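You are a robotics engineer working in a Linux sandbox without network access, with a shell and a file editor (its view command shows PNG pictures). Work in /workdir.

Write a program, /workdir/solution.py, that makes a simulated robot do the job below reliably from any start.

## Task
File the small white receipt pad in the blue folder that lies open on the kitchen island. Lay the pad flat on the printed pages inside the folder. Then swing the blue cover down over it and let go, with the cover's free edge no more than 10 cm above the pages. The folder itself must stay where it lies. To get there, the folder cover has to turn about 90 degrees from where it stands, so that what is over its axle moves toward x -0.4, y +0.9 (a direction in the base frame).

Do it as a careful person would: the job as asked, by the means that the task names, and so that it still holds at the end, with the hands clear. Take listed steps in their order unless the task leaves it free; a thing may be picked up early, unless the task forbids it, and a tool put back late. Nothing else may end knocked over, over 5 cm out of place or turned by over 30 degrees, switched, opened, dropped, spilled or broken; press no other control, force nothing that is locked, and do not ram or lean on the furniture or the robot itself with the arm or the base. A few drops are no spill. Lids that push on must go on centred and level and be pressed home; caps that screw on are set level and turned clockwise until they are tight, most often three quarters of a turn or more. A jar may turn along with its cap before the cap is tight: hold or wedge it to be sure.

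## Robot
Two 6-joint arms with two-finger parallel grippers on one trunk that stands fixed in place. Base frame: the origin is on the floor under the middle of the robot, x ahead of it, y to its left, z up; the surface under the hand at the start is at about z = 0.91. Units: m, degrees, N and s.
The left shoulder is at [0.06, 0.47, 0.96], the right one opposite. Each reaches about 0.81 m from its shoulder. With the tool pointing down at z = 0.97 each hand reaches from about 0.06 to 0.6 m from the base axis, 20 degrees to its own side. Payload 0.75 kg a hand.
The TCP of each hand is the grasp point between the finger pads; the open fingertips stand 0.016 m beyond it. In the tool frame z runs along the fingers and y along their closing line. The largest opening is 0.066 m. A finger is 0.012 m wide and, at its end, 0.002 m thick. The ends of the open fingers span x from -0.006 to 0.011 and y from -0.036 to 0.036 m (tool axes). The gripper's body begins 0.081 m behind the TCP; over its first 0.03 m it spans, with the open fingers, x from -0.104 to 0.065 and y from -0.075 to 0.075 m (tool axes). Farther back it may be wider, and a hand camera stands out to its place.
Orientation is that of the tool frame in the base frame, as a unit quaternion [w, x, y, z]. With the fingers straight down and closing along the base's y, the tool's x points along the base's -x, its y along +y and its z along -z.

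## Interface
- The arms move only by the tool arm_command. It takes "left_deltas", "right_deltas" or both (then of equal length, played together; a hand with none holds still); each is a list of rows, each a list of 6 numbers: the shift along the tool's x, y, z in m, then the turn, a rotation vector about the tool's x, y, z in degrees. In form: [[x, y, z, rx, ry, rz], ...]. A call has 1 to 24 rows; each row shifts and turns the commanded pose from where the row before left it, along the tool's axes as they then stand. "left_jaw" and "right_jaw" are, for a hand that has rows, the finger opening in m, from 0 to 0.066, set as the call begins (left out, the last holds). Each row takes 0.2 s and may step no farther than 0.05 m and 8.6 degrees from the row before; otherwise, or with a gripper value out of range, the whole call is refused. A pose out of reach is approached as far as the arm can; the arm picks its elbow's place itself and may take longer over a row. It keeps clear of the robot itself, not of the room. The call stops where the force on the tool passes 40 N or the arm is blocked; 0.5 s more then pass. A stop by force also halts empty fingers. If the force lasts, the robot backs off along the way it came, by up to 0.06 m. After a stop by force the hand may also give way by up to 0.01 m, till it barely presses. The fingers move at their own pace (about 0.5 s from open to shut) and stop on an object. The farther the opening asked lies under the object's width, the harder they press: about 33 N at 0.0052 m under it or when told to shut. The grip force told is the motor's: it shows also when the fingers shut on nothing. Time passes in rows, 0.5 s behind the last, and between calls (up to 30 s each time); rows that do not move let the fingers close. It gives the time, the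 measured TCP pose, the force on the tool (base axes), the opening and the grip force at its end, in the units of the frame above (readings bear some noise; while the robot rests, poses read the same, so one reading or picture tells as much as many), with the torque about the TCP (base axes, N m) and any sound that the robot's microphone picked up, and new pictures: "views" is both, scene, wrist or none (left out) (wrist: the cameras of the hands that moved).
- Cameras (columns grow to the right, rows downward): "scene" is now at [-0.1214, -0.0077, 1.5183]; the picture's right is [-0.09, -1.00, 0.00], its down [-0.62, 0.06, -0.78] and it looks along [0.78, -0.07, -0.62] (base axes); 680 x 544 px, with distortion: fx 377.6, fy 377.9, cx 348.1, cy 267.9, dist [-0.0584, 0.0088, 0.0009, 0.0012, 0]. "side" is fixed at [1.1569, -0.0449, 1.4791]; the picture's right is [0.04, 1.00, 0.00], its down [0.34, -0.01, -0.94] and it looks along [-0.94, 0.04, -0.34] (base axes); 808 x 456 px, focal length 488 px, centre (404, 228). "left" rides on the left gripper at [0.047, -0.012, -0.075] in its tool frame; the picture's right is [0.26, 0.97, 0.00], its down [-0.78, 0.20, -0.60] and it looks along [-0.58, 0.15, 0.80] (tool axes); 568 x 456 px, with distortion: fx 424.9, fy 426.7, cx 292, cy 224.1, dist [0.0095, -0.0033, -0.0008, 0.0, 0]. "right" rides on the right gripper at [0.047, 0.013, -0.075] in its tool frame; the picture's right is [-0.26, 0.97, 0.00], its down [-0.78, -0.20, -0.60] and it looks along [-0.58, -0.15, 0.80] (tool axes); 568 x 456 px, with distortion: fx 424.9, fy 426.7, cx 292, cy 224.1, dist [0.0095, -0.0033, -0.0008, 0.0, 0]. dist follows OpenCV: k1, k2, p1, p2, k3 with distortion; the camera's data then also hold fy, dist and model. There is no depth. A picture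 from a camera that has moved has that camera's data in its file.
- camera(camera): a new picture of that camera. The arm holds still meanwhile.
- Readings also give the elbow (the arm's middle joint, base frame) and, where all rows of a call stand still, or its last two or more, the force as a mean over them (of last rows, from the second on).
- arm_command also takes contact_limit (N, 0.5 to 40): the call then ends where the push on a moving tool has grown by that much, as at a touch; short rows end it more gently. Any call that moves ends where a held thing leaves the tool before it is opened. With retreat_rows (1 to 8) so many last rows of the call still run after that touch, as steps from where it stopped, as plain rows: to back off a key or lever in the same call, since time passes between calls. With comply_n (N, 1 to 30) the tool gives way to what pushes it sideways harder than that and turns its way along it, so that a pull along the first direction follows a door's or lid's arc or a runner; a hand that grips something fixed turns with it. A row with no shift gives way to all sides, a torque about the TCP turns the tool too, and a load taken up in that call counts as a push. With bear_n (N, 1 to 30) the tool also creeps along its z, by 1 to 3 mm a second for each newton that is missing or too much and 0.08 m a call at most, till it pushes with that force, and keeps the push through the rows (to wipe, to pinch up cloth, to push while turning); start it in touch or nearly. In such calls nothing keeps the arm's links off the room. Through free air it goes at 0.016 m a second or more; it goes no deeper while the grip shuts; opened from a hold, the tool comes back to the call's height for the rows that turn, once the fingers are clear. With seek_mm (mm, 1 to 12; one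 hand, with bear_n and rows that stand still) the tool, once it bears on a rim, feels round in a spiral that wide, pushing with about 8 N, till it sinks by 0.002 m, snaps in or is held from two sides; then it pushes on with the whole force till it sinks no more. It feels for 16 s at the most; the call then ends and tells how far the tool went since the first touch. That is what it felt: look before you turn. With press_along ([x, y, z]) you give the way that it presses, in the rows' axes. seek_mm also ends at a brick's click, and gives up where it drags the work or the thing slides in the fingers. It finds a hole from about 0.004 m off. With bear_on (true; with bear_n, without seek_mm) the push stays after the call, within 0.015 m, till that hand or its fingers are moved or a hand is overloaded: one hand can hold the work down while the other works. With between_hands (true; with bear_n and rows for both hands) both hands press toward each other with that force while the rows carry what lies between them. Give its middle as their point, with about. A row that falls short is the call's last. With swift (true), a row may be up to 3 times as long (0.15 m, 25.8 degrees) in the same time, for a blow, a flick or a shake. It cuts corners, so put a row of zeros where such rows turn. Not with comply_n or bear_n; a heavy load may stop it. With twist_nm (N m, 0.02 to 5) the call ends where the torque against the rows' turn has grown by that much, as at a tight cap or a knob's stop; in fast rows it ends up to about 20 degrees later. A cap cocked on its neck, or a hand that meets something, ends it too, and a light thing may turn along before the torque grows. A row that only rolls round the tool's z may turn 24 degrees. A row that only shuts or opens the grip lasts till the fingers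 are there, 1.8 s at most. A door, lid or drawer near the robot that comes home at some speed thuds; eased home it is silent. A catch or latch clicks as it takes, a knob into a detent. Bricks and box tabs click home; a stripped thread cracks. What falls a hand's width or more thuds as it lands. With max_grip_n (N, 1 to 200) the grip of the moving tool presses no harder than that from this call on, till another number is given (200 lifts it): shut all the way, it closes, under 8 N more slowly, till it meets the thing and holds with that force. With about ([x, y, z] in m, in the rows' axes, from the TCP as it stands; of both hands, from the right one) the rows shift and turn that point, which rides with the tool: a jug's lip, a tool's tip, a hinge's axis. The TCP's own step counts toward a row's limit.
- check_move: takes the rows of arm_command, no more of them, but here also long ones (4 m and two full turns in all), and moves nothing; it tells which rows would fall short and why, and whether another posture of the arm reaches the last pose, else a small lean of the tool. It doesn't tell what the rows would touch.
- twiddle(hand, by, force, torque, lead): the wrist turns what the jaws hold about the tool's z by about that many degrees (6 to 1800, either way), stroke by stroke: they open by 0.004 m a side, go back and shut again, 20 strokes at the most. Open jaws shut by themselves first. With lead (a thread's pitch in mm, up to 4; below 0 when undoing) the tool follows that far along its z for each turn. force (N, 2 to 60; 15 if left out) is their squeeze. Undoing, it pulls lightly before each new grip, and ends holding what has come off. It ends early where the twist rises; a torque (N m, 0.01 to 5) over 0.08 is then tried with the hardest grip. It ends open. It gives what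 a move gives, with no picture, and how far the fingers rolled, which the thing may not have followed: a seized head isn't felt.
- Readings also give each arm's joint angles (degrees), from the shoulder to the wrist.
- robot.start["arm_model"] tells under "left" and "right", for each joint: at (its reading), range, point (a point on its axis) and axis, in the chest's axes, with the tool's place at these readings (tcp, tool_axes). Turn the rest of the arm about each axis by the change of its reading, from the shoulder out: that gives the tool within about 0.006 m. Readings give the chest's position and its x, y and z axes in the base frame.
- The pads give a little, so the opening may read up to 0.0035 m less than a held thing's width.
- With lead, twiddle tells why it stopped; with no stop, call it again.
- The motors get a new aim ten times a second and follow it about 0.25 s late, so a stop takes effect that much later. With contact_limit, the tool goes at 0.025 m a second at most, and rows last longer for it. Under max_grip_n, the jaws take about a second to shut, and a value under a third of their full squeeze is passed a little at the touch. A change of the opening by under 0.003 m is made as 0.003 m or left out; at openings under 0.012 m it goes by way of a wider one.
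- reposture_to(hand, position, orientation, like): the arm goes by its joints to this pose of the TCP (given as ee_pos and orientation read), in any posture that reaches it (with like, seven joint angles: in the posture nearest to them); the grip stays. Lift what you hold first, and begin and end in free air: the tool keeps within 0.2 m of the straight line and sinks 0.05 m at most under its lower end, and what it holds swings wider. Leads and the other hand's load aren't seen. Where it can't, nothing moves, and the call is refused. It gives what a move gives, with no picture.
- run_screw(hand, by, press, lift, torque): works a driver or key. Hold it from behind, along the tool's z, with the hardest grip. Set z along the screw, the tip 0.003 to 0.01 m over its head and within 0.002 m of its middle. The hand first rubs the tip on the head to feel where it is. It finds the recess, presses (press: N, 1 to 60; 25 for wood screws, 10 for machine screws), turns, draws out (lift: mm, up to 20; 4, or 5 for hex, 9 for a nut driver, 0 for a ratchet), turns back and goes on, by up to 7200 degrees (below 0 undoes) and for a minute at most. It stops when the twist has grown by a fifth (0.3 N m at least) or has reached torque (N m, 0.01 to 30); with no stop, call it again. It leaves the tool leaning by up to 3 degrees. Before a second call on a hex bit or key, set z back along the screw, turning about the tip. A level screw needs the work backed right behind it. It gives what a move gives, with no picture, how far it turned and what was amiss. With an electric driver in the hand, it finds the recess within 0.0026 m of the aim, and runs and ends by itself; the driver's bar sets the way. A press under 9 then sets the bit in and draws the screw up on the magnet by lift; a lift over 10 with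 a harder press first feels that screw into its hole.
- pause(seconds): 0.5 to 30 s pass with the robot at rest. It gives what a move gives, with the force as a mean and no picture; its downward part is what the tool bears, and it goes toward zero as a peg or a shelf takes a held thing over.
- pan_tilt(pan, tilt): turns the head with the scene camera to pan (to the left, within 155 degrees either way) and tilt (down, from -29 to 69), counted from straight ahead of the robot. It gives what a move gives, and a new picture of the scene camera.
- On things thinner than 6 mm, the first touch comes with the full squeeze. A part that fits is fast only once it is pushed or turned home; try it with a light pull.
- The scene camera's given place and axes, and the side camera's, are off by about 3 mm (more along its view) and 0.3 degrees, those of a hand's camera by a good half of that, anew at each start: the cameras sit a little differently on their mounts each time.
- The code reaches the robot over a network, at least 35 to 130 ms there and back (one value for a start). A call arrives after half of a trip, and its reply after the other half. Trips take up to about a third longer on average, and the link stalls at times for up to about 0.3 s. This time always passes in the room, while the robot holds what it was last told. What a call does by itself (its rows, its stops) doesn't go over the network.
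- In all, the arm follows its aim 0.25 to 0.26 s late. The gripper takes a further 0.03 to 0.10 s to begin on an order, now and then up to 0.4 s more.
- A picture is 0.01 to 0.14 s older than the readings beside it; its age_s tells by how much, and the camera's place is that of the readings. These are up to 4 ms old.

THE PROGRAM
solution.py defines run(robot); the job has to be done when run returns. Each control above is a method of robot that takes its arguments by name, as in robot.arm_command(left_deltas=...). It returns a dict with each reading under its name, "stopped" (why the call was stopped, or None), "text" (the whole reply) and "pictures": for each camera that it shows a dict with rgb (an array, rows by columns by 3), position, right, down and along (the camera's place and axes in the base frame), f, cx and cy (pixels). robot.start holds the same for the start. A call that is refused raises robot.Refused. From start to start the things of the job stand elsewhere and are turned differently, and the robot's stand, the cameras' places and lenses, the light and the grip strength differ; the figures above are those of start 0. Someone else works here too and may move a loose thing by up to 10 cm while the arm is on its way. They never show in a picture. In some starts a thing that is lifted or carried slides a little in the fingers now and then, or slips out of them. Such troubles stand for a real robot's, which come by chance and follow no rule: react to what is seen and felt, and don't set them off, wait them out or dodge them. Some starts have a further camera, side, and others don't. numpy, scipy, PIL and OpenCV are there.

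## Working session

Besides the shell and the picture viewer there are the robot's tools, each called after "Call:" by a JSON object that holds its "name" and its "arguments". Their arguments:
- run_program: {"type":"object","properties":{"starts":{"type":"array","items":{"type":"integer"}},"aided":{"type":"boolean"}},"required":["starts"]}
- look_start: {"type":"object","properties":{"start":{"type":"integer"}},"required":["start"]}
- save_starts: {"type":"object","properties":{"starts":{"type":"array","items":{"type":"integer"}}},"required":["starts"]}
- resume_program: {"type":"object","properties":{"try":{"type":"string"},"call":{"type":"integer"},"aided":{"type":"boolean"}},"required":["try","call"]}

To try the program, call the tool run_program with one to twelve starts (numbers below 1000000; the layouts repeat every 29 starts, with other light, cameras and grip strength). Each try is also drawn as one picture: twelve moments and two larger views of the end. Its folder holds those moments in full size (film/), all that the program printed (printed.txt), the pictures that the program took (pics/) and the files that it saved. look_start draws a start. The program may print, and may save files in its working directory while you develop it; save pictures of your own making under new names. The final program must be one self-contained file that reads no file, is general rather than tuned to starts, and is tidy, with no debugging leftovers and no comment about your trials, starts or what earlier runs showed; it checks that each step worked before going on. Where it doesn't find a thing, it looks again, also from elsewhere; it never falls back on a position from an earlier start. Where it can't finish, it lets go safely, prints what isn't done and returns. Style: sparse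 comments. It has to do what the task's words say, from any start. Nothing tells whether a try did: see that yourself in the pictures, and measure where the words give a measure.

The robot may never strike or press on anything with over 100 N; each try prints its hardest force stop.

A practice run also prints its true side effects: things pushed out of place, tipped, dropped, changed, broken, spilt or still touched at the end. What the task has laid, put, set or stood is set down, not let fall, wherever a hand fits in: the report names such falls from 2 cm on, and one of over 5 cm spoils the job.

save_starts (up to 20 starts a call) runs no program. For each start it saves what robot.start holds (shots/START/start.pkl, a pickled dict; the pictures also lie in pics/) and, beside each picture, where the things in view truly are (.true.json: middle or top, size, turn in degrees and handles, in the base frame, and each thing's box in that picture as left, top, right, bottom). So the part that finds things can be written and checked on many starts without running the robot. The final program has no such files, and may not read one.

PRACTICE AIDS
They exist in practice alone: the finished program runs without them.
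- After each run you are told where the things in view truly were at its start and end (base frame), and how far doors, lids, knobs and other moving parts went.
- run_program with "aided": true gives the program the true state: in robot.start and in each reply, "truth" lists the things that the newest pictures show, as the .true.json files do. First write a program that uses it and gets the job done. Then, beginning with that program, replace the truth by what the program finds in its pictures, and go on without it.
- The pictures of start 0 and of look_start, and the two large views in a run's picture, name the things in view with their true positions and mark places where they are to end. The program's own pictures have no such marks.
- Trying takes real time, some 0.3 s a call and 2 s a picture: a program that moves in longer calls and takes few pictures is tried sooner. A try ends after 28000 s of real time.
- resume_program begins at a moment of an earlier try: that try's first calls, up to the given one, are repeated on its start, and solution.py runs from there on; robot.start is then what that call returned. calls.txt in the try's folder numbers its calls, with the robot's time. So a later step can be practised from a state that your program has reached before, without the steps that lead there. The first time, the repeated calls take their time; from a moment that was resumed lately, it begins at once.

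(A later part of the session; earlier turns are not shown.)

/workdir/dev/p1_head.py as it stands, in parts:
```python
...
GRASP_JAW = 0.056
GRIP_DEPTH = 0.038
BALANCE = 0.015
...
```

```bash
cd /workdir/dev && cat p5_job.py p9_dev.py
```

```text
# --------------------------------------------------------------------- job

def same_place(pad, other):
    return norm(pad.p - other.p) < 0.009 and abs(wrap(pad.yaw - other.yaw, np.pi)) < 6 * DEG


class Job:
    def __init__(self, robot):
        self.robot = robot
        self.left, self.right = self.arms = Arm(robot, 'left'), Arm(robot, 'right')
        self.reference = self.scene_view(robot.start)
        self.room = self.grasp = None
        self.pending = ['lay the pad on the pages', 'shut the cover']

    def run(self):
        self.survey()
        pad = self.file_pad()
        self.pending.pop(0)
        self.shut_cover(pad)
        self.pending.pop(0)

    # Looking

    def scene_view(self, reply=None):
        view = View((reply or self.robot.camera(camera='scene'))['pictures']['scene'])
        for arm in self.arms:
            view.hide(*arm.spheres(arm.joints, arm.jaw))
        return view

    def hand_view(self, arm):
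        """The hand camera's picture with its true pose; the arm learns from it where it can."""
        arm.reply = self.robot.pause(seconds=0.5)
        view = View(self.robot.camera(camera=arm.name)['pictures'][arm.name])
        view.pose = arm.camera(arm.joints)
        centres, radii = arm.spheres(arm.joints, arm.gap)
        view.hide(centres[:2 * len(FINGER)], radii - 0.012)
        before = view.pose  #DEV
        if locate_camera(view, self.reference, lambda places: self.on_top(places, 0.03, 0.03)):
            LOG('sight', arm.name, (view.pose.p - before.p) * 1000, rotvec(view.pose.R @ before.R.T) / DEG)  #DEV
            arm.learn(view.pose)
        else: LOG('no sight')  #DEV
        return view

    def on_top(self, places, from_edge, from_folder):
        """Which places are over the island's top, beside the folder."""
        return (self.room.edge.local(places)[..., 0] > from_edge) & (self.room.beside_folder(places) > from_folder)

    def look_at(self, arms, target, **wishes):
        plans = [(*self.room.plan_look(arm, target, **wishes), arm) for arm in arms]
        _, pose, arm = min(plans, key=first)
        if pose is None:
            return None
        self.move(arm, pose)
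        arm.set_jaw(WIDE)
        return self.hand_view(arm)

    def survey(self):
        for head in (None, (0, 48), (25, 40), (-25, 40)):
            if head:
                self.reference = self.scene_view(self.robot.pan_tilt(pan=head[0], tilt=head[1]))
            found = find_folder(self.reference)
            edge = found and find_edge(self.reference, found[0])
            if edge:
                break
        else:
            raise Failure('the folder or the edge of the island was not found')
        self.room = Room(self.arms, edge, *found)
        LOG('folder', found[0].p * 1000, found[0].yaw / DEG, found[1] / DEG, 'edge', edge.p * 1000, edge.yaw / DEG)  #DEV
        self.hand_view(self.right)
        self.measure_edge()

    def edge_spot(self, y, inward, z=TOP):
        edge = self.room.edge
        along = (np.asarray(y) - edge.p[1]) / edge.R[1, 1]
        return edge.p + np.multiply.outer(along, edge.R[:, 1]) + inward * edge.R[:, 0] + (z - TOP) * Z

    def measure_edge(self):
        """From the front, top and slab's face can look alike; from above, the outline is plain."""
        edge, earlier = self.room.edge, []
        for y, inward, heading in ((-0.45, 0.02, Y), (-0.3, 0.04, -Y), (-0.55, 0.01, X), (-0.38, 0.03, -X),
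                                   (-0.6, 0.05, -Y), (-0.5, 0.0, Y)):
            # Lamps mirrored in the top move with the camera; the outline does not.
            view = self.look_at([self.right], self.edge_spot(y, inward + 0.01),
                                above=edge.shifted(inward * edge.R[:, 0]), heading=heading)
            offsets = edge_offsets(view, edge, self.room.folder) if view else []
            LOG('edge error', np.array(offsets) * 1000)  #DEV
            agreed = [(one + other) / 2 for one, other in product(offsets, earlier) if abs(one - other) < 0.0035]
            if agreed:
                self.room.edge = edge.shifted(max(agreed) * edge.R[:, 0])
                return
            earlier.extend(offsets)
        raise Failure('the edge of the island could not be measured')

    def pad_fit(self, view, middle, half_x, half_y):
        """Cabinet fronts and overexposed pages are as blank as the pad, so they don't count beside it."""
        def patterned(places):
            on_pages = places + (view.pose.p - places) * (PAGES - middle[2]) / (view.pose.p[2] - middle[2])
            return self.on_top(places, -0.005, -1) & ((self.room.beside_folder(on_pages) > 0) | (middle[2] > PAGES))
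        return PadFit(view, middle, half_x, half_y, patterned)

    def pad_in(self, view):
        """The pad's top face, on the island or, once it has been carried, on the pages; or None."""
        DUMP(self, view)  #DEV
        top = self.pad_fit(view, self.edge_spot(-0.15, 0.17, TOP + PAD[2]), 0.2, 0.6)
        fits = [top.best(self.on_top(top.grid, -0.005, 0.0))]
        if self.grasp:
            pages = self.pad_fit(view, self.room.folder.p + PAD[2] * Z, 0.19, 0.19)
            fits.append(pages.best(self.room.beside_folder(pages.grid) < 0))
        score, pad = max(fits, key=first)
        LOG('pad', 'scene' if view.rgb.shape[1] > 600 else 'hand', *[f[0] for f in fits], pad.p * 1000, pad.yaw / DEG)  #DEV
        return pad if score > PAD_SEEN else None

    def pad_has_moved(self, pad):
        view = self.scene_view()
        DUMP(self, view)  #DEV
        fit = self.pad_fit(view, pad.p, 0.12, 0.12)
        score, found = fit.best()
        there = fit.nearby([*pad.p[:2], pad.yaw], 0.003)[0]
        LOG('moved?', score, there, (found.p - pad.p) * 1000)  #DEV
        return pad.p[2] < PAGES and not same_place(found, pad) and score > there + 0.12

    def update_folder(self, view=None):
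        """True if the folder or its cover is no longer where it was."""
        change = folder_change(view or self.scene_view(), self.room.folder, self.room.angle)
        if change:
            self.room.folder, self.room.angle = change
            LOG('CHANGED folder', change[0].p * 1000, change[0].yaw / DEG, change[1] / DEG)  #DEV
        return bool(change)

    def locate_pad(self, expected=None):
        """Look from one place after another until two pictures agree on the pad."""
        view = self.scene_view()
        self.update_folder(view)
        pad = self.pad_in(view)
        LOG(TRUE(self.robot))  #DEV
        sightings = [pad] if pad else []
        spots = [*self.edge_spot([-0.3, -0.15, -0.45], 0.14), self.room.folder.p, *self.edge_spot([-0.3, -0.6], 0.26)]
        spots = spots if expected is None else [expected, *spots]
        for heading in (None, Y, -Y, X, -X, Y, -Y, X):
            if not (pad or spots):
                break
            view = self.look_at(self.arms, pad.p if pad else spots.pop(0), heading=heading)
            pad = view and self.pad_in(view)
            if pad and not sightings:
                sightings = list(filter(None, [self.pad_in(self.scene_view())]))
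            if pad and any(same_place(pad, other) for other in sightings):
                return pad
            sightings += [pad] if pad else []
        raise Failure('the receipt pad was not found')

    # Moving

    def move(self, arm, goal, load=(), speed=0.16):
        if isinstance(goal, Pose):
            goal = arm.solve(goal)
        for _ in range(3):
            if arm.follow(self.room.route(arm, goal, load), speed):
                return True
            if len(load) and not self.holds_pad():
                return False
        raise Failure(f'the {arm.name} arm is blocked')

    def park(self, *arms):
        for arm in arms:
            if abs(arm.joints - arm.home).max() > 5 * DEG:
                self.move(arm, arm.home)

    def holds_pad(self):
        return 0.002 < self.right.gap < 0.016

    def slide(self, pad, press_at, shifts):
        """Press the pad with shut fingertips and draw it through these shifts. False if no hand reaches it."""
        leaning = pad.p[2] < PAGES and self.room.beside_folder(pad.place(outline(rectangle(PAD), 4))).min() < 0
        press_at = press_at + 0.02 * leaning * Z
        points = [press_at, *(press_at + shift for shift in shifts)]
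        _, poses, arm = min(((*self.room.plan_slide(arm, points), arm) for arm in self.arms), key=first)
        if poses is None:
            return False
        above, touch, *stops, _ = poses
        self.move(arm, above)
        arm.set_jaw(0.0)
        arm.approach(touch.shifted(0.008 * Z), 0.05, (0.6, 1))
        if not self.pad_has_moved(pad) and arm.touch_down(0.024 + 0.02 * leaning):
            stops = [pose.shifted((arm.forward(arm.goal).p - pose.p) * Z) for pose in stops]
            if arm.line(*stops, speed=0.05, pressing=True):
                lag = (stops[-1].p - arm.pose.p) * [1, 1, 0]
                arm.line(stops[-1].shifted(0.8 * lag), speed=0.02, pressing=True)
                LOG('slid', (arm.pose.p - stops[-1].p) * 1000)  #DEV
        arm.line(arm.pose.shifted(0.015 * Z), speed=0.04)
        arm.line(arm.pose.shifted(0.035 * Z))
        return True

    def grasp_spot(self, pad):
        """The pad's pose at the best place along the edge, and the hand's roll for taking it there."""
        room, options = self.room, []
        for roll in ROLLS:
            laying = room.plan_lay(self.right, Hold(roll, pad.yaw - room.edge.yaw, TIP + BALANCE + 0.005))[0]
            for y in (pad.p[1], *np.arange(-0.62, -0.12, 0.025)):
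                spot = Pose(self.edge_spot(y, BALANCE, pad.p[2]), pad.R)
                rim = spot.place(outline(rectangle(PAD), 4))
                if room.beside_folder(np.vstack([rim, rim + 0.05 * room.edge.R[:, 0]])).min() > 0.03:
                    cost = laying + room.plan_grasp(self.right, spot, roll)[0] + 2 * abs(y - pad.p[1])
                    options.append((cost + 0.2 * (y != pad.p[1]), spot, roll))
        cost, spot, roll = min(options, key=first, default=(np.inf, None, None))
        if np.isinf(cost):
            raise Failure('there is no place at the edge where the pad can be taken')
        LOG('roll', roll, 'spot', spot.p * 1000, cost)  #DEV
        return spot, roll

    def slide_to_edge(self, pad, spot):
        """A long slide ends well on the top; only a short, straight one goes out over the edge."""
        inward, along = self.room.edge.R.T[:2]
        shift = spot.p - pad.p
        if norm(shift) < 0.07 and abs(shift @ along) < 0.02:
            return self.slide(pad, pad.p + 0.02 * inward, [shift])
        shift = shift + 0.05 * inward
        rim = pad.place(outline(rectangle(PAD), 6))
        gaps = self.room.beside_folder(rim + np.linspace(0, 1, 15)[:, None, None] * shift).min(1)
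        aside = along * min(shift @ along, gaps.min() - 0.03)
        return self.slide(pad, pad.p + 0.01 * inward, [shift] if gaps.min() >= min(gaps[0], 0.02) else [aside, shift])

    def slide_inward(self, pad):
        """Draw a pad that lies on the rim of the pages toward their middle. Where it lies then."""
        for _ in range(3):
            if self.room.overhang(pad) < -0.005:
                break
            shifts = np.linspace(0.3, 1, 8)[:, None] * (self.room.folder.p - pad.p) * [1, 1, 0]
            shift = shifts[np.maximum(self.room.overhang(pad.shifted(shifts)), -0.025).argmin()]
            if not self.slide(pad, pad.p + 0.03 * shift / norm(shift), [shift]):
                break
            pad = self.locate_pad(pad.p + shift)
        if self.room.overhang(pad) > 0.02:
            raise Failure('the pad lies too far out on the pages')
        return pad

    def take(self, pad, roll, poses):
        """Take the overhanging pad by its faces and lift it. None if it is not in the jaws then."""
        arm = self.right
        above, before, grip, *lifting = poses
        self.move(arm, above)
        arm.set_jaw(GRASP_JAW)
        self.hand_view(arm)
        if arm.approach(before, 0.08) and not self.pad_has_moved(pad) and arm.approach(grip, 0.04):
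            self.robot.camera(camera='right')  #DEV
            arm.set_jaw(0.0)
            LOG('shut', TRUE(self.robot))  #DEV
            if self.holds_pad():
                hold = Hold(roll, pad.yaw - np.arctan2(grip.R[1, 2], grip.R[0, 2]), norm((pad.p - grip.p)[:2]))
                self.grasp = hold, poses
                arm.line(*lifting, speed=0.05)
                LOG('lifted', arm.pose.p * 1000, TRUE(self.robot))  #DEV
                return hold if self.holds_pad() else None
            arm.set_jaw(GRASP_JAW)
        arm.line(before, above, speed=0.08)
        return None

    def lay(self, hold):
        arm = self.right
        self.update_folder()
        poses = self.room.plan_lay(arm, hold)[1]
        if poses is None:
            raise Failure('the pages are out of reach')
        above, rest, low, out, away = poses
        if not (self.move(arm, above, [hold.spheres()], speed=0.1) and self.holds_pad()):
            return
        LOG('carried', arm.pose.p * 1000, TRUE(self.robot))  #DEV
        arm.approach(rest, 0.03)
        LOG('rest', arm.pose.p * 1000, TRUE(self.robot))  #DEV
        for opening in (0.02, 0.035, 0.05, WIDE):
            arm.set_jaw(opening)
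        LOG('open', TRUE(self.robot))  #DEV
        arm.approach(low, 0.03)
        LOG('low', TRUE(self.robot))  #DEV
        arm.approach(out, 0.06, (0.5, 1))
        LOG('out', TRUE(self.robot))  #DEV
        arm.line(away, speed=0.08)

    def file_pad(self):
        room, expected = self.room, None
        for _ in range(16):
            pad = self.locate_pad(expected)
            if pad.p[2] > PAGES:
                return self.slide_inward(pad)
            spot, roll = self.grasp_spot(pad)
            expected = spot.p
            poses = room.plan_grasp(self.right, pad, roll)[1]
            if norm(spot.p - pad.p) > 0.006 or poses is None:
                if not self.slide_to_edge(pad, spot):
                    raise Failure('no hand can reach the pad')
            elif hold := self.take(pad, roll, poses):
                self.lay(hold)
                expected = room.folder.p
                self.park(self.right)
        raise Failure('the pad did not come to lie on the pages')

    def plan_push(self, end):
        """The better arm for the cover; a swing that is awkward in one go is split in two."""
        stops = [(end, 0.0)] + [(45 * DEG, 1.2)] * bool(self.room.angle > 65 * DEG)
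        plans = []
        for arm, (angle, penalty) in product(self.arms, stops):
            cost, poses = self.room.plan_shut(arm, angle)
            plans.append((cost + penalty, poses, arm))
        LOG('shut costs', *[p[0] for p in plans])  #DEV
        _, poses, arm = min(plans, key=first)
        if poses is None:
            raise Failure('no hand can reach the back of the cover')
        return arm, poses

    def shut_cover(self, pad):
        room = self.room
        end = room.resting_angle(pad) + 3 * DEG
        for _ in range(8):
            self.park(*self.arms)
            self.update_folder()
            if room.angle < COVER_SHUT:
                return
            if room.angle < 25 * DEG:
                end = max(end - 3 * DEG, 2 * DEG)
            arm, poses = self.plan_push(end)
            if not arm.sightings:
                self.hand_view(arm)
                self.look_at([arm], self.edge_spot(0.45, 0.14), heading=Y)
                arm, poses = self.plan_push(end)
            self.park(*(other for other in self.arms if other is not arm))
            arm.set_jaw(0.0)
            self.move(arm, poses[0])
            if not self.update_folder():
                arm.line(*poses[1:], speed=0.07)
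                self.robot.camera(camera='scene')  #DEV
                reached = np.argmin([norm(pose.p - arm.pose.p) for pose in poses])
                arm.line(*poses[max(reached - 2, 0):reached + 1][::-1], speed=0.1)
                self.update_folder()
        raise Failure('the cover does not stay down')

    def let_go(self):
        """Put a pad that is still held back where it was taken, and draw both hands back."""
        with suppress(Failure, self.robot.Refused):
            if self.grasp and self.holds_pad():
                hold, (above, before, grip, *lifting) = self.grasp
                self.move(self.right, lifting[-1], [hold.spheres()], speed=0.1)
                self.right.line(lifting[0], grip, speed=0.04)
                self.right.set_jaw(GRASP_JAW)
                self.right.line(before, above, speed=0.08)
            if self.room:
                self.park(*self.arms)


def run(robot):
    job = Job(robot)
    try:
        job.run()
    except (Failure, robot.Refused) as reason:
        job.let_go()
        print(f'Not done: {" and ".join(job.pending)} ({reason}).')
    else:
        print(f'Done: the pad is filed, and the free edge of the cover is '
              f'{100 * COVER[0] * np.sin(job.room.angle):.0f} cm above the pages.')


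np.set_printoptions(precision=1, suppress=True, linewidth=200)
_log = open('log.txt', 'w')
def LOG(*a):
    print(*['%.2f' % x if isinstance(x, (float, np.floating)) else x for x in a], file=_log, flush=True)
def DBG(arm, options, astray):
    r = arm.reply; m = arm.reading()
    extra = [l for l in r['text'].split('\n') if not l.startswith(('left_', 'right_', 'time_s', 'chest', 'head', 'left joints', 'right joints'))]
    LOG('    .', r['time_s'], arm.name[0], (arm.pose.p * 1000).astype(int), 'err', ((m.p - arm.chain(arm.goal)[2].p) * 1000).round().astype(int), 'lag', int(norm(m.p - arm.aim.p) * 1000), 'F', int(norm(r[arm.name + '_wrist_force'])), 'gap', round(arm.gap * 1000, 1), 'ASTRAY' if astray else '', 'STOP' if r['stopped'] else '', *extra)
def TRUE(robot):
    if 'truth' not in robot.start: return ''
    for cam in ('scene', 'side'):
        if cam in robot.start['pictures']:
            for t in robot.camera(camera=cam).get('truth', []):
                if t['name'] == 'receipt pad': return 'TRUE %s yaw %s tilt %s z %s' % (t['centre'], t['yaw'], t['tilt'], t['foot_top_z'])
    return 'TRUE unseen'
import pickle
_n = [0]
def DUMP(job, view):
    _n[0] += 1
    pickle.dump(dict(rgb=view.rgb.astype(np.uint8), clear=view.clear.astype(np.uint8), pose=tuple(view.pose), focal=view.focal, centre=view.centre, dist=view.dist,
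        edge=tuple(job.room.edge), folder=tuple(job.room.folder), angle=job.room.angle, carried=bool(job.grasp)), open('view%02d.pkl' % _n[0], 'wb'))
    LOG('  view', _n[0])
```

```bash
cd /workdir/dev && cat p2_vision.py; cat t13.py; cat t16.py; cat x_base.py; cat build.sh; cat ed.py; ls ../runs | tail -30
```

```text
# ------------------------------------------------------------------ vision

class View:
    """A picture with its camera."""

    def __init__(self, picture):
        self.rgb = np.asarray(picture['rgb'], np.float32)
        self.pose = Pose(np.array(picture['position'], float),
                         np.column_stack([picture[k] for k in ('right', 'down', 'along')]))
        self.focal = np.array([picture['f'], picture.get('fy', picture['f'])])
        self.centre = np.array([picture['cx'], picture['cy']])
        self.dist = picture.get('dist', np.zeros(5))
        self.clear = np.ones(self.rgb.shape[:2], np.float32)

    def project(self, points):
        local = self.pose.local(points)
        depth = np.maximum(local[..., 2], 1e-3)
        x, y = np.clip(local[..., 0] / depth, -1.6, 1.6), np.clip(local[..., 1] / depth, -1.4, 1.4)
        k1, k2, p1, p2, k3 = self.dist
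        r = x * x + y * y
        gain = 1 + r * (k1 + r * (k2 + r * k3))
        bent = np.stack([x * gain + 2 * p1 * x * y + p2 * (r + 2 * x * x),
                         y * gain + p1 * (r + 2 * y * y) + 2 * p2 * x * y], -1)
        return bent * self.focal + self.centre

    def flat(self, grid):
        """Log brightness on a grid of places, and which of them are in plain view."""
        pixels = self.project(grid).astype(np.float32)
        cell = norm(grid[0, 0] - grid[0, 1]) * self.focal[0] / norm(grid.mean((0, 1)) - self.pose.p)
        grey = blur(self.rgb.min(2), max(0.4 * cell, 0.3))
        grey = cv2.remap(grey, pixels, None, cv2.INTER_CUBIC, borderMode=cv2.BORDER_REPLICATE)
        return np.log(np.maximum(grey, 0) + 20), cv2.remap(self.plain, pixels, None, cv2.INTER_LINEAR) > 0.99

    @cached_property
    def plain(self):
        return self.clear * (blur(self.blueness(), 1.5) < 0.2)

    def hide(self, centres, radii):
        """Mark the dark pixels inside these spheres as hidden by the robot."""
        mask = np.zeros(self.clear.shape, np.uint8)
        for pixel, depth, radius in zip(self.project(centres), self.pose.local(centres)[:, 2], radii):
            if depth > 0.01:
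                cv2.circle(mask, tuple(int(v) for v in pixel), int(self.focal[0] * (radius + 0.02) / depth), 1, -1)
        mask &= blur(self.rgb.max(2), 1) < 110
        self.clear[cv2.dilate(mask, np.ones((5, 5))) > 0] = 0

    def blueness(self):
        r, g, b = np.moveaxis(blur(self.rgb, 0.7), 2, 0)
        hue = (g - r) / np.maximum(b - r, 1)
        return np.clip(((b - r) / (b + 10) - 0.10) / 0.2, 0, 1) * np.clip((0.27 - abs(hue - 0.44)) / 0.07, 0, 1)

    def redness(self):
        r, g, b = np.moveaxis(blur(self.rgb, 0.7), 2, 0)
        depth = (r - g) / (r + 10)
        return np.clip((depth - 0.10) / 0.12, 0, 1) * (depth < 0.55) * (abs(g - b) < 0.35 * (r - g))


def blur(image, sigma):
    return cv2.GaussianBlur(np.asarray(image, np.float32), (0, 0), sigma)


def sample(image, rows, columns):
    return map_coordinates(image, [rows, columns], order=1, mode='nearest')


def plane_grid(pose, half_x, half_y, cell):
    xs, ys = np.arange(-half_x, half_x, cell), np.arange(-half_y, half_y, cell)
    return pose.place(lattice(xs, ys, [0.0])).reshape(len(xs), len(ys), 3)


def climb(score, start, steps):
    """The nearest maximum of score, and its value."""
    simplex = np.vstack([np.zeros(len(steps)), np.eye(len(steps))])
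    found = minimize(lambda v: -score(start + v * steps), simplex[0], method='Nelder-Mead',
                     options={'initial_simplex': simplex, 'xatol': 0.02, 'fatol': np.inf})
    return start + found.x * steps, -found.fun


class FolderFit:
    """Rates guesses (x, y, yaw, cover angle) by the blue of the cover and the red picture on the top page."""

    def __init__(self, view):
        self.view = view
        blue = view.blueness()
        self.blue = np.cumsum((2 * blue - 1) * view.clear, 1)
        # Missing red costs little, since the pad may lie on the picture.
        self.red = np.cumsum((1.3 * view.redness() - 0.3) * (1 - blue) * view.clear, 1)

    def enclosed(self, row_sums, points):
        pixels = self.view.project(points)
        following = np.roll(pixels, -1, -2)
        middle, rise = (pixels + following) / 2, (following - pixels)[..., 1]
        sums = sample(row_sums, middle[..., 1], middle[..., 0] - 0.5)
        return (sums * rise).sum(-1) * np.sign((middle[..., 0] * rise).sum(-1))

    def score(self, v, detail=40):
        folder = level(v[..., 0], v[..., 1], PAGES, v[..., 2])
        cover = cover_pose(folder, v[..., 3]).place(outline(rectangle(COVER), detail))
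        picture = folder.place(outline(PAGE_PICTURE, detail // 2))
        return self.enclosed(self.blue, cover) + self.enclosed(self.red, picture)

    def refine(self, guess):
        def rate(v):
            return self.score(v) - 5 * ((v[3] - guess[3]) / DEG) ** 2
        found, _ = climb(rate, guess, np.array([0.01, 0.01, 0.06, 0.02]))
        found, score = climb(rate, found, np.array([0.003, 0.003, 0.02, 0.01]))
        return score, level(found[0], found[1], PAGES, found[2]), found[3]

    def best(self, guesses, count):
        return max(map(self.refine, guesses[np.argsort(-self.score(guesses, 8))[:count]]), key=first)


def find_folder(view):
    """The middle of the top page (x away from the hinge) and the cover's angle, or None."""
    guesses = lattice(np.arange(0.2, 0.76, 0.02), np.arange(-0.4, 0.46, 0.02), np.arange(0, 360, 10) * DEG,
                      [COVER_OPEN])
    score, folder, angle = FolderFit(view).best(guesses, 6)
    return (folder, angle) if score > FOLDER_SEEN else None


def folder_change(view, folder, angle):
    """The folder and the cover's angle if the picture clearly shows them otherwise than given, else None."""
    fit, given = FolderFit(view), np.array([*folder.p[:2], folder.yaw, angle])
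    shifts = np.arange(-0.12, 0.121, 0.02)
    moved = fit.best(given + lattice(shifts, shifts, np.arange(-30, 31, 10) * DEG, [0]), 2)
    swung = fit.best(lattice(*given[:3, None], np.arange(0, 171) * DEG), 1)
    score, folder, angle = max(moved, swung, key=first)
    return (folder, angle) if 0.9 * score > max(fit.score(given), 0) + FOLDER_SEEN else None


def step_profile(view, grid, folder):
    """The step in brightness across each row of the grid, as far as most of the row has it."""
    grey, seen = view.flat(grid)
    seen = cv2.erode((seen & (box_distance(grid, *folder, FOLDER + 0.08) > 0)).astype(np.uint8), np.ones((9, 1)))
    step = np.ma.array(gaussian_filter1d(grey, 1.6, axis=0, order=1), mask=seen == 0)
    pieces = np.ma.column_stack([piece.mean(1) for piece in np.array_split(step, 24, 1)])
    return np.ma.median(pieces, 1).filled(0) * (pieces.count(1) >= 4)


def find_edge(view, folder):
    """The island's front edge (x points onto the top): the first long straight step. None if there is none."""
    yaws = np.arange(-12, 12.1, 0.4) * DEG
    middles = [level(folder.p[0] - 0.13, folder.p[1] - 0.1, TOP, yaw) for yaw in yaws]
    profiles = np.abs([step_profile(view, plane_grid(middle, 0.17, 0.55, 0.001)[:, ::3], folder) for middle in middles])
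    best = (profiles ** 2).sum(1).argmax()
    peaks = find_peaks(profiles[best], height=0.011, distance=8)[0]
    return middles[best].shifted(middles[best].R[:, 0] * (0.001 * peaks[-1] - 0.17)) if len(peaks) else None


def edge_offsets(view, edge, folder):
    """How far inward of edge the steps to brighter lie, in a picture taken from above it."""
    grid = plane_grid(edge.shifted(edge.R @ [0.018, edge.local(view.pose.p)[1], 0]), 0.028, 0.24, 0.001)
    return 0.001 * find_peaks(step_profile(view, grid, folder), height=0.03, distance=4)[0] - 0.01


class PadFit:
    """Rates guesses (x, y, yaw) of the pad's top face in a level patch: blank inside, with a step at its outline."""
    CELL = 0.002
    RIMS = [outline(rectangle(PAD + grow), 30) for grow in (-0.004, 0.004, 0.016)]
    FACE = lattice(np.linspace(-0.052, 0.052, 12), np.linspace(-0.037, 0.037, 8), [0.0])

    def __init__(self, view, middle, half_x, half_y, patterned):
        self.grid = plane_grid(level(*middle, 0.0), half_x + 0.09, half_y + 0.09, self.CELL)
        self.within = (abs(self.grid - middle)[..., :2] < [half_x, half_y]).all(-1)
        grey, seen = view.flat(self.grid)
        self.layers = np.dstack([grey, seen, 0 * grey])
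        seen &= patterned(self.grid)
        if seen.sum() > 500:
            smooth = blur(grey, 2.0)
            bright = np.percentile(smooth[seen], 70)
            rough = np.sqrt(blur((blur(grey, 0.8) - smooth) ** 2, 1.5))
            usual = np.percentile(rough[seen & (smooth > bright - 0.25)], 65) + 1e-6
            blank = np.minimum(2.5 - 5 * rough / usual, (smooth - bright + 0.3) / 0.1)
            self.layers[..., 2] = np.clip(blank, -1, 1) * seen

    def values(self, pose, points):
        """Brightness, visibility and blankness at these points of the pad."""
        cells = ((pose.place(points) - self.grid[0, 0])[..., 1::-1] / self.CELL).astype(np.float32)
        found = cv2.remap(self.layers, cells.reshape(-1, len(points), 2), None, cv2.INTER_LINEAR)
        return np.moveaxis(found.reshape(*cells.shape[:-1], 3), -1, 0)

    def score(self, v):
        pose = self.pose(v)
        inner, outer, ring, face = (self.values(pose, points) for points in (*self.RIMS, self.FACE))
        step = np.arcsinh((inner[0] - outer[0]) / 0.04) * inner[1] * outer[1]
        step = step.reshape(*step.shape[:-1], 12, -1).mean(-1)
        # One end bears a printed word, so only the blanker end counts.
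        rows = face[2].reshape(*step.shape[:-1], 4, -1).mean(-1)
        blank = (rows.sum(-1) - np.minimum(rows[..., 0], rows[..., -1])) / 3
        return 0.6 * np.tanh(np.maximum(step, -0.7 * step) / 2).mean(-1) + 0.32 * blank - 0.08 * ring[2].mean(-1)

    def pose(self, v):
        return level(v[..., 0], v[..., 1], self.grid[0, 0, 2], v[..., 2])

    def nearby(self, guess, reach):
        shifts = np.arange(-reach, reach + 0.001, 0.003)
        guesses = guess + lattice(shifts, shifts, np.array([-4, 0, 4]) * DEG)
        scores = self.score(guesses)
        return scores.max(), guesses[scores.argmax()]

    def refine(self, guess):
        found, score = climb(self.score, np.array(guess), np.array([0.002, 0.002, 0.02]))
        return score, self.pose(found)

    def best(self, allowed=True):
        offsets = plane_grid(level(0, 0, 0, 0.0), 0.0881, 0.0881, self.CELL)
        guesses = []
        for yaw in np.arange(0, 180, 12) * DEG:
            outside = box_distance(offsets, 0, turn(Z, yaw), PAD + Z)
            inner, ring = outside < -0.005, (outside > 0) & (outside < 0.012)
            scores = cv2.filter2D(self.layers[..., 2], -1, 0.7 * inner / inner.sum() - 0.3 * ring / ring.sum())
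            scores[~(self.within & allowed)] = -9
            for _ in range(2):
                place = self.grid[np.unravel_index(scores.argmax(), scores.shape)]
                guesses.append(self.nearby([*place[:2], yaw], 0.021))
                scores[abs(self.grid - place).max(-1) < 0.03] = -9
        return max((self.refine(guess) for _, guess in sorted(guesses, key=first)[-4:]), key=first)


def match_speckles(mine, usable, reference, reach):
    """Pairs of grid cells where patches of mine reappear in reference."""
    half, pairs = 14, []
    rim = half + reach
    usable = cv2.erode(usable.astype(np.uint8), np.ones((2 * half + 5,) * 2))
    for i, j in product(range(rim, mine.shape[0] - rim, 12), range(rim, mine.shape[1] - rim, 12)):
        if not usable[i, j]:
            continue
        match = cv2.matchTemplate(reference[i - rim:i + rim + 1, j - rim:j + rim + 1],
                                  mine[i - half:i + half + 1, j - half:j + half + 1], cv2.TM_CCOEFF_NORMED)
        _, peak, _, (b, a) = cv2.minMaxLoc(match)
        if peak > 0.5 and 0 < min(a, b) and max(a, b) < 2 * reach:
            before, after = match[[a - 1, a], [b, b - 1]], match[[a + 1, a], [b, b + 1]]
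            fine = 0.5 * (before - after) / (before + after - 2 * peak - 1e-6)
            pairs.append([(i, j), fine + [i + a - reach, j + b - reach]])
    return np.array(pairs).reshape(-1, 2, 2)


def locate_camera(view, scene, bare):
    """Correct a hand camera's pose by matching the top's speckles with the scene picture."""
    cell, guess = 0.001, view.pose
    ahead = guess.p + guess.R[:, 2] * 0.22
    grid = plane_grid(level(ahead[0], ahead[1], TOP, 0.0), 0.24, 0.24, cell)
    grey, seen = scene.flat(grid)
    reference, usable = blur(grey, 0.7) - blur(grey, 5), seen & bare(grid)

    def misfit(v, places, pixels):
        view.pose = Pose(guess.p + v[:3], turn(v[3:], 1) @ guess.R)
        return np.concatenate([(view.project(places) - pixels).ravel(), 100 * v[:3], 10 * v[3:]])

    change = np.zeros(6)
    for reach in (50, 12, 4):
        grey, seen = view.flat(grid)
        pairs = match_speckles(blur(grey, 1.6) - blur(grey, 5), usable & seen, reference, reach)
        if len(pairs) >= 10:
            agree = cv2.estimateAffine2D(pairs[:, 0].copy(), pairs[:, 1].copy(), ransacReprojThreshold=2.5)[1]
            pairs = pairs[agree.ravel() > 0]
        if len(pairs) < (10 if reach > 4 else 25):
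            view.pose = guess
            return False
        places = grid[0, 0] + np.pad(pairs, ((0, 0), (0, 0), (0, 1))) * cell
        data = places[:, 1], view.project(places[:, 0])
        change = least_squares(misfit, change, loss='soft_l1', x_scale=0.01, args=data).x
        misfit(change, *data)
    return True


"""Offline dry run of the plans of a whole job."""
import os,time,sys,types
from ut import load
exec(''.join(open(f).read() for f in('p1_head.py','p2_vision.py','p3_arm.py','p4_plan.py','p5_job.py')))
def LOG(*a):pass
np.set_printoptions(precision=3,suppress=True,linewidth=200)
EDGE=[22,37,32,27,37,27,37,47,37,22,27,42,22,27,27,27,22,32,22,32,22,37,42,22,37,32,27,32,32]
Arm.joints=property(lambda s:s.goal)
def setup(s):
    d,th=load(s);j=Job(types.SimpleNamespace(start=d));f=th['blue folder'];p=th['receipt pad']
    j.room=Room(j.arms,level(EDGE[s%29]/100,0,TOP,0.),level(*f['centre'][:2],PAGES,f['yaw']*DEG),100*DEG)
    return j,level(*p['centre'][:2],TOP+.008,(p['yaw']+90)*DEG)
def go(j,arm,pose,load=()):
    t=time.time();q=arm.solve(pose) if isinstance(pose,Pose) else pose
    try:P=densify(j.room.route(arm,q,load),2*DEG)
    except Failure: arm.goal=q;return 'NOWAY'
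    arm.goal=q;F=arm.forward(P);o='%.0fs L%.2f g%.0f'%(time.time()-t,norm(np.diff(F.p,axis=0)).sum(),1000*j.room.clearance(arm,P,arm.jaw,load).min())
    if load:
        c=F.p+F.R[...,2]*.04;o+=' z%.2f out%.2f'%(c[:,2].max(),(norm(np.diff(c,axis=0))*(j.room.edge.local(c)[1:,0]<0)).sum())
    return o
if __name__=='__main__':
  for s in map(int,sys.argv[1:]):
    j,pad=setup(s);R=j.right;room=j.room;t=time.time()
    spot,roll=j.grasp_spot(pad);o=[s,'%.0fs'%(time.time()-t),'dy %.0f'%((spot.p-pad.p)[1]*1000),'roll %d'%np.sign(roll)]
    P=room.plan_grasp(R,spot,roll)[1];g=P[2];hold=Hold(roll,pad.yaw-np.arctan2(g.R[1,2],g.R[0,2]),norm((spot.p-g.p)[:2]))
    R.goal=R.solve(room.plan_look(R,spot.p)[1]);o+=['|',go(j,R,P[0])]
    R.goal=R.solve(P[-1]);R.jaw=0;c,Q=room.plan_lay(R,hold);a=Q[1].R[:,2]
    o+=['| lay %.1f yaw %.0f pitch %.0f'%(c,np.arctan2(a[1],a[0])/DEG,np.arcsin(-a[2])/DEG),go(j,R,Q[0],[hold.spheres()])]
    R.goal=R.solve(Q[-1]);R.jaw=WIDE;o+=['|',go(j,R,R.home)]
    print(*o,flush=True)
from t13 import *
for s in range(29):
    j,pad=setup(s);room=j.room;arm=j.right;o=[]
    for pitch in (52,60,68,76):
        best=(9,)
        for roll in ROLLS:
            h=Hold(roll,pad.yaw,.04);off=np.arange(-.12,.121,.015)
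            u,v,yaw=lattice(off,off,np.arange(-30,131,10)*DEG).T;m=room.folder.place(np.c_[u,v,0*u]);a=turn(Z,yaw)@X
            g=np.min([room.clearance(arm,arm.solve(tip_at(m-a*(h.near+b)+.012*Z,hand_axes(yaw,p*DEG+0*yaw,roll),TIP*Z-np.sign(roll)*WIDE/2*Y)),WIDE,touching=True) for b,p in((-.025,33),(-.012,pitch),(.01,pitch))],0)
            ov=np.where(g>.012,room.overhang(Pose(m,turn(Z,yaw+h.skew))),9)
            best=min(best,(ov.min(),))
        o.append('%d'%(best[0]*1000))
    print(s,*o,end=' | ')

def resumed_job(robot, s):
    st = pickle.load(open('/workdir/shots/%d/start.pkl' % s, 'rb'))
    import types
    job = Job(types.SimpleNamespace(start=st)); job.robot = robot
    r = robot.pause(seconds=0.5)
    for a in job.arms:
        a.robot, a.reply = robot, r; a.aim, a.goal = a.reading(), a.joints; a.jaw = WIDE if a.gap > .06 else 0.
    return job
def T(robot, cam='right'):
    for t in robot.camera(camera=cam).get('truth', []):
        if t['name'] == 'receipt pad': return t['centre'], t['yaw'], t['tilt'], t['foot_top_z']
def raw(job, shift, rot=(0, 0, 0), n=1, **k):
    a = job.right; R = a.reading().R
    a.reply = job.robot.arm_command(right_deltas=[[*(R.T @ shift / n), *(R.T @ np.array(rot, float) / n)]] * n, **k)
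    print('hand', a.reading().p * 1000, 'pitch %.0f' % (np.arcsin(-a.reading().R[2, 2]) / DEG), a.reply['stopped'], 'pad', T(job.robot))
#!/bin/bash
cd /workdir/dev
if [ "$1" = final ]; then cat p[1-5]_*.py | grep -v '#DEV' > ../solution.py; else cat p[1-5]_*.py p9_dev.py > ../solution.py; fi
python3 -m py_compile ../solution.py; wc -l ../solution.py
def sub(f,pairs):
    s=open(f).read()
    for a,b in pairs:
        assert s.count(a)==1,(f,a,s.count(a))
        s=s.replace(a,b)
    open(f,'w').write(s)
def between(f,a,b,new):
    s=open(f).read();i=s.index(a);j=s.index(b,i) if b else len(s)
    open(f,'w').write(s[:i]+new+s[j:])
003_start3
004_start3
005_start5
007_start5
008_start17
009_start5
010_start30
010_start4
011_start12
011_start30
011_start4
011_start7
012_start12
012_start16
012_start23
012_start7
013_start21
013_start7
014_start7
015_start0
015_start11
015_start18
015_start22
015_start24
015_start36
016_start36
017_start36
```

```bash
cd /workdir/runs && for r in 009_start5 011_start4 011_start30 012_start16 013_start7 013_start21 012_start12 012_start23 015_start36; do echo == $r; grep -B2 -E '^shut TRUE' $r/log.txt | cut -c1-150 | tail -2; grep -E '^(roll|rest|open|low|out)' $r/log.txt | tail -5| cut -c1-170; done
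```

```text
== 009_start5
    . 77.80 r [ 256 -297  925] err [3 0 2] lag 5 F 5 gap 8.30  
shut TRUE [0.293, -0.302, 0.92] yaw -116.0 tilt 6 z [0.91, 0.93]
roll -1.57 spot [ 291.3 -306.8  918. ] 2.25
rest [ 436.1  -11.2 1016. ] TRUE [0.463, 0.0, 0.983] yaw -93.0 tilt 39 z [0.936, 1.031]
open TRUE [0.457, -0.001, 0.963] yaw -97.0 tilt 23 z [0.936, 0.99]
low TRUE [0.45, -0.005, 0.945] yaw -94.0 tilt 4 z [0.936, 0.953]
out TRUE [0.449, -0.007, 0.94] yaw -93.0 tilt 0 z [0.936, 0.944]
== 011_start4
    . 92.30 r [ 359 -215  926] err [3 0 2] lag 3 F 12 gap 8.10  
shut TRUE [0.39, -0.215, 0.921] yaw -86.0 tilt 6 z [0.91, 0.931]
roll -1.57 spot [ 394.6 -215.9  918. ] 2.26
rest [ 472.9   93.  1000.9] TRUE [0.492, 0.111, 0.979] yaw -57.0 tilt 33 z [0.941, 1.016]
open TRUE [0.488, 0.109, 0.96] yaw -57.0 tilt 20 z [0.936, 0.985]
low TRUE [0.488, 0.109, 0.948] yaw -57.0 tilt 7 z [0.936, 0.959]
out TRUE [0.488, 0.109, 0.94] yaw -57.0 tilt 0 z [0.936, 0.944]
== 011_start30
    . 100.00 r [ 355 -272  924] err [1 1 3] lag 3 F 9 gap 8.20  
shut TRUE [0.389, -0.279, 0.918] yaw 15.0 tilt 6 z [0.91, 0.927]
roll -1.57 spot [ 390.5 -274.8  918. ] 2.19
rest [ 464.3   31.1 1008.3] TRUE [0.49, 0.035, 0.981] yaw 37.0 tilt 40 z [0.941, 1.021]
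open TRUE [0.484, 0.034, 0.961] yaw 34.0 tilt 28 z [0.936, 0.985]
low TRUE [0.479, 0.032, 0.948] yaw 33.0 tilt 10 z [0.936, 0.96]
out TRUE [0.477, 0.031, 0.94] yaw 33.0 tilt 0 z [0.936, 0.944]
== 012_start16
    . 123.00 r [ 201 -318  923] err [ 1 -2  0] lag 4 F 7 gap 8.40  
shut TRUE [0.24, -0.329, 0.919] yaw -24.0 tilt 6 z [0.91, 0.928]
roll -1.57 spot [ 236.6 -325.8  918. ] 2.50
rest [329.2 158.2 998.8] TRUE [0.365, 0.183, 0.969] yaw 23.0 tilt 31 z [0.936, 1.003]
open TRUE [0.362, 0.18, 0.94] yaw 27.0 tilt 0 z [0.936, 0.944]
low TRUE [0.362, 0.18, 0.94] yaw 27.0 tilt 0 z [0.936, 0.944]
out TRUE [0.362, 0.18, 0.94] yaw 27.0 tilt 0 z [0.936, 0.944]
== 013_start7
    . 128.20 r [ 428 -291  919] err [1 1 3] lag 3 F 8 gap 7.60  
shut TRUE [0.487, -0.295, 0.916] yaw -127.0 tilt 2 z [0.91, 0.923]
roll 1.57 spot [ 483. -294.  918.] 5.46
rest [ 561.8   76.6 1003.4] TRUE [0.587, 0.118, 0.975] yaw -66.0 tilt 28 z [0.936, 1.014]
open TRUE [0.585, 0.114, 0.96] yaw -69.0 tilt 16 z [0.936, 0.984]
low TRUE [0.581, 0.11, 0.948] yaw -71.0 tilt 7 z [0.936, 0.96]
out TRUE [0.578, 0.105, 0.94] yaw -72.0 tilt 0 z [0.936, 0.944]
== 013_start21
    . 141.50 r [ 363 -397  919] err [ 1 -1  1] lag 2 F 4 gap 7.30  
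shut TRUE [0.39, -0.406, 0.918] yaw 87.0 tilt 4 z [0.91, 0.925]
roll -1.57 spot [ 398.2 -412.6  918. ] 2.50
rest [ 492.1 -131.9  997.1] TRUE [0.519, -0.128, 0.977] yaw 104.0 tilt 28 z [0.942, 1.012]
open TRUE [0.514, -0.128, 0.957] yaw 107.0 tilt 17 z [0.936, 0.978]
low TRUE [0.513, -0.124, 0.95] yaw 103.0 tilt 9 z [0.936, 0.963]
out TRUE [0.514, -0.123, 0.94] yaw 102.0 tilt 0 z [0.936, 0.944]
== 012_start12
    . 112.70 r [ 186 -261  925] err [3 0 1] lag 5 F 4 gap 8.60  
shut TRUE [0.241, -0.266, 0.92] yaw 124.0 tilt 4 z [0.91, 0.929]
roll -1.57 spot [ 236.6 -263.5  918. ] 2.24
rest [ 316.1   88.1 1003.2] TRUE [0.365, 0.092, 0.978] yaw 131.0 tilt 28 z [0.94, 1.016]
open TRUE [0.36, 0.09, 0.961] yaw 133.0 tilt 17 z [0.936, 0.987]
low TRUE [0.348, 0.089, 0.952] yaw 134.0 tilt 10 z [0.936, 0.967]
out TRUE [0.32, 0.084, 0.952] yaw 135.0 tilt 12 z [0.936, 0.969]
== 012_start23
    . 116.10 r [ 197 -157  925] err [ 4  0 -1] lag 9 F 3 gap 7.90  
shut TRUE [0.237, -0.16, 0.92] yaw -84.0 tilt 6 z [0.91, 0.931]
roll -1.57 spot [ 233.2 -159.   918. ] 3.65
rest [294.2 119.5 985.5] TRUE [0.329, 0.122, 0.968] yaw -75.0 tilt 28 z [0.936, 1.0]
open TRUE [0.324, 0.121, 0.953] yaw -75.0 tilt 12 z [0.936, 0.969]
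low TRUE [0.321, 0.121, 0.948] yaw -75.0 tilt 8 z [0.936, 0.961]
out TRUE [0.295, 0.115, 0.95] yaw -77.0 tilt 9 z [0.936, 0.963]
== 015_start36
    . 85.70 r [ 431 -236  919] err [ 1 -1  1] lag 1 F 10 gap 7.90  
shut TRUE [0.487, -0.235, 0.916] yaw -126.0 tilt 2 z [0.91, 0.922]
roll 1.57 spot [ 480.6 -237.1  918. ] 5.55
rest [ 559.2   85.2 1005.2] TRUE [0.582, 0.126, 0.978] yaw -62.0 tilt 29 z [0.938, 1.017]
open TRUE [0.58, 0.123, 0.961] yaw -66.0 tilt 16 z [0.936, 0.986]
low TRUE [0.569, 0.106, 0.949] yaw -66.0 tilt 7 z [0.936, 0.962]
out TRUE [0.556, 0.081, 0.947] yaw -66.0 tilt 5 z [0.936, 0.957]
```

```bash
cd /workdir/dev && sed -i 's/^GRIP_DEPTH = 0.038/GRIP_DEPTH = 0.026/' p1_head.py && ./build.sh
```

```text
1212 ../solution.py
```

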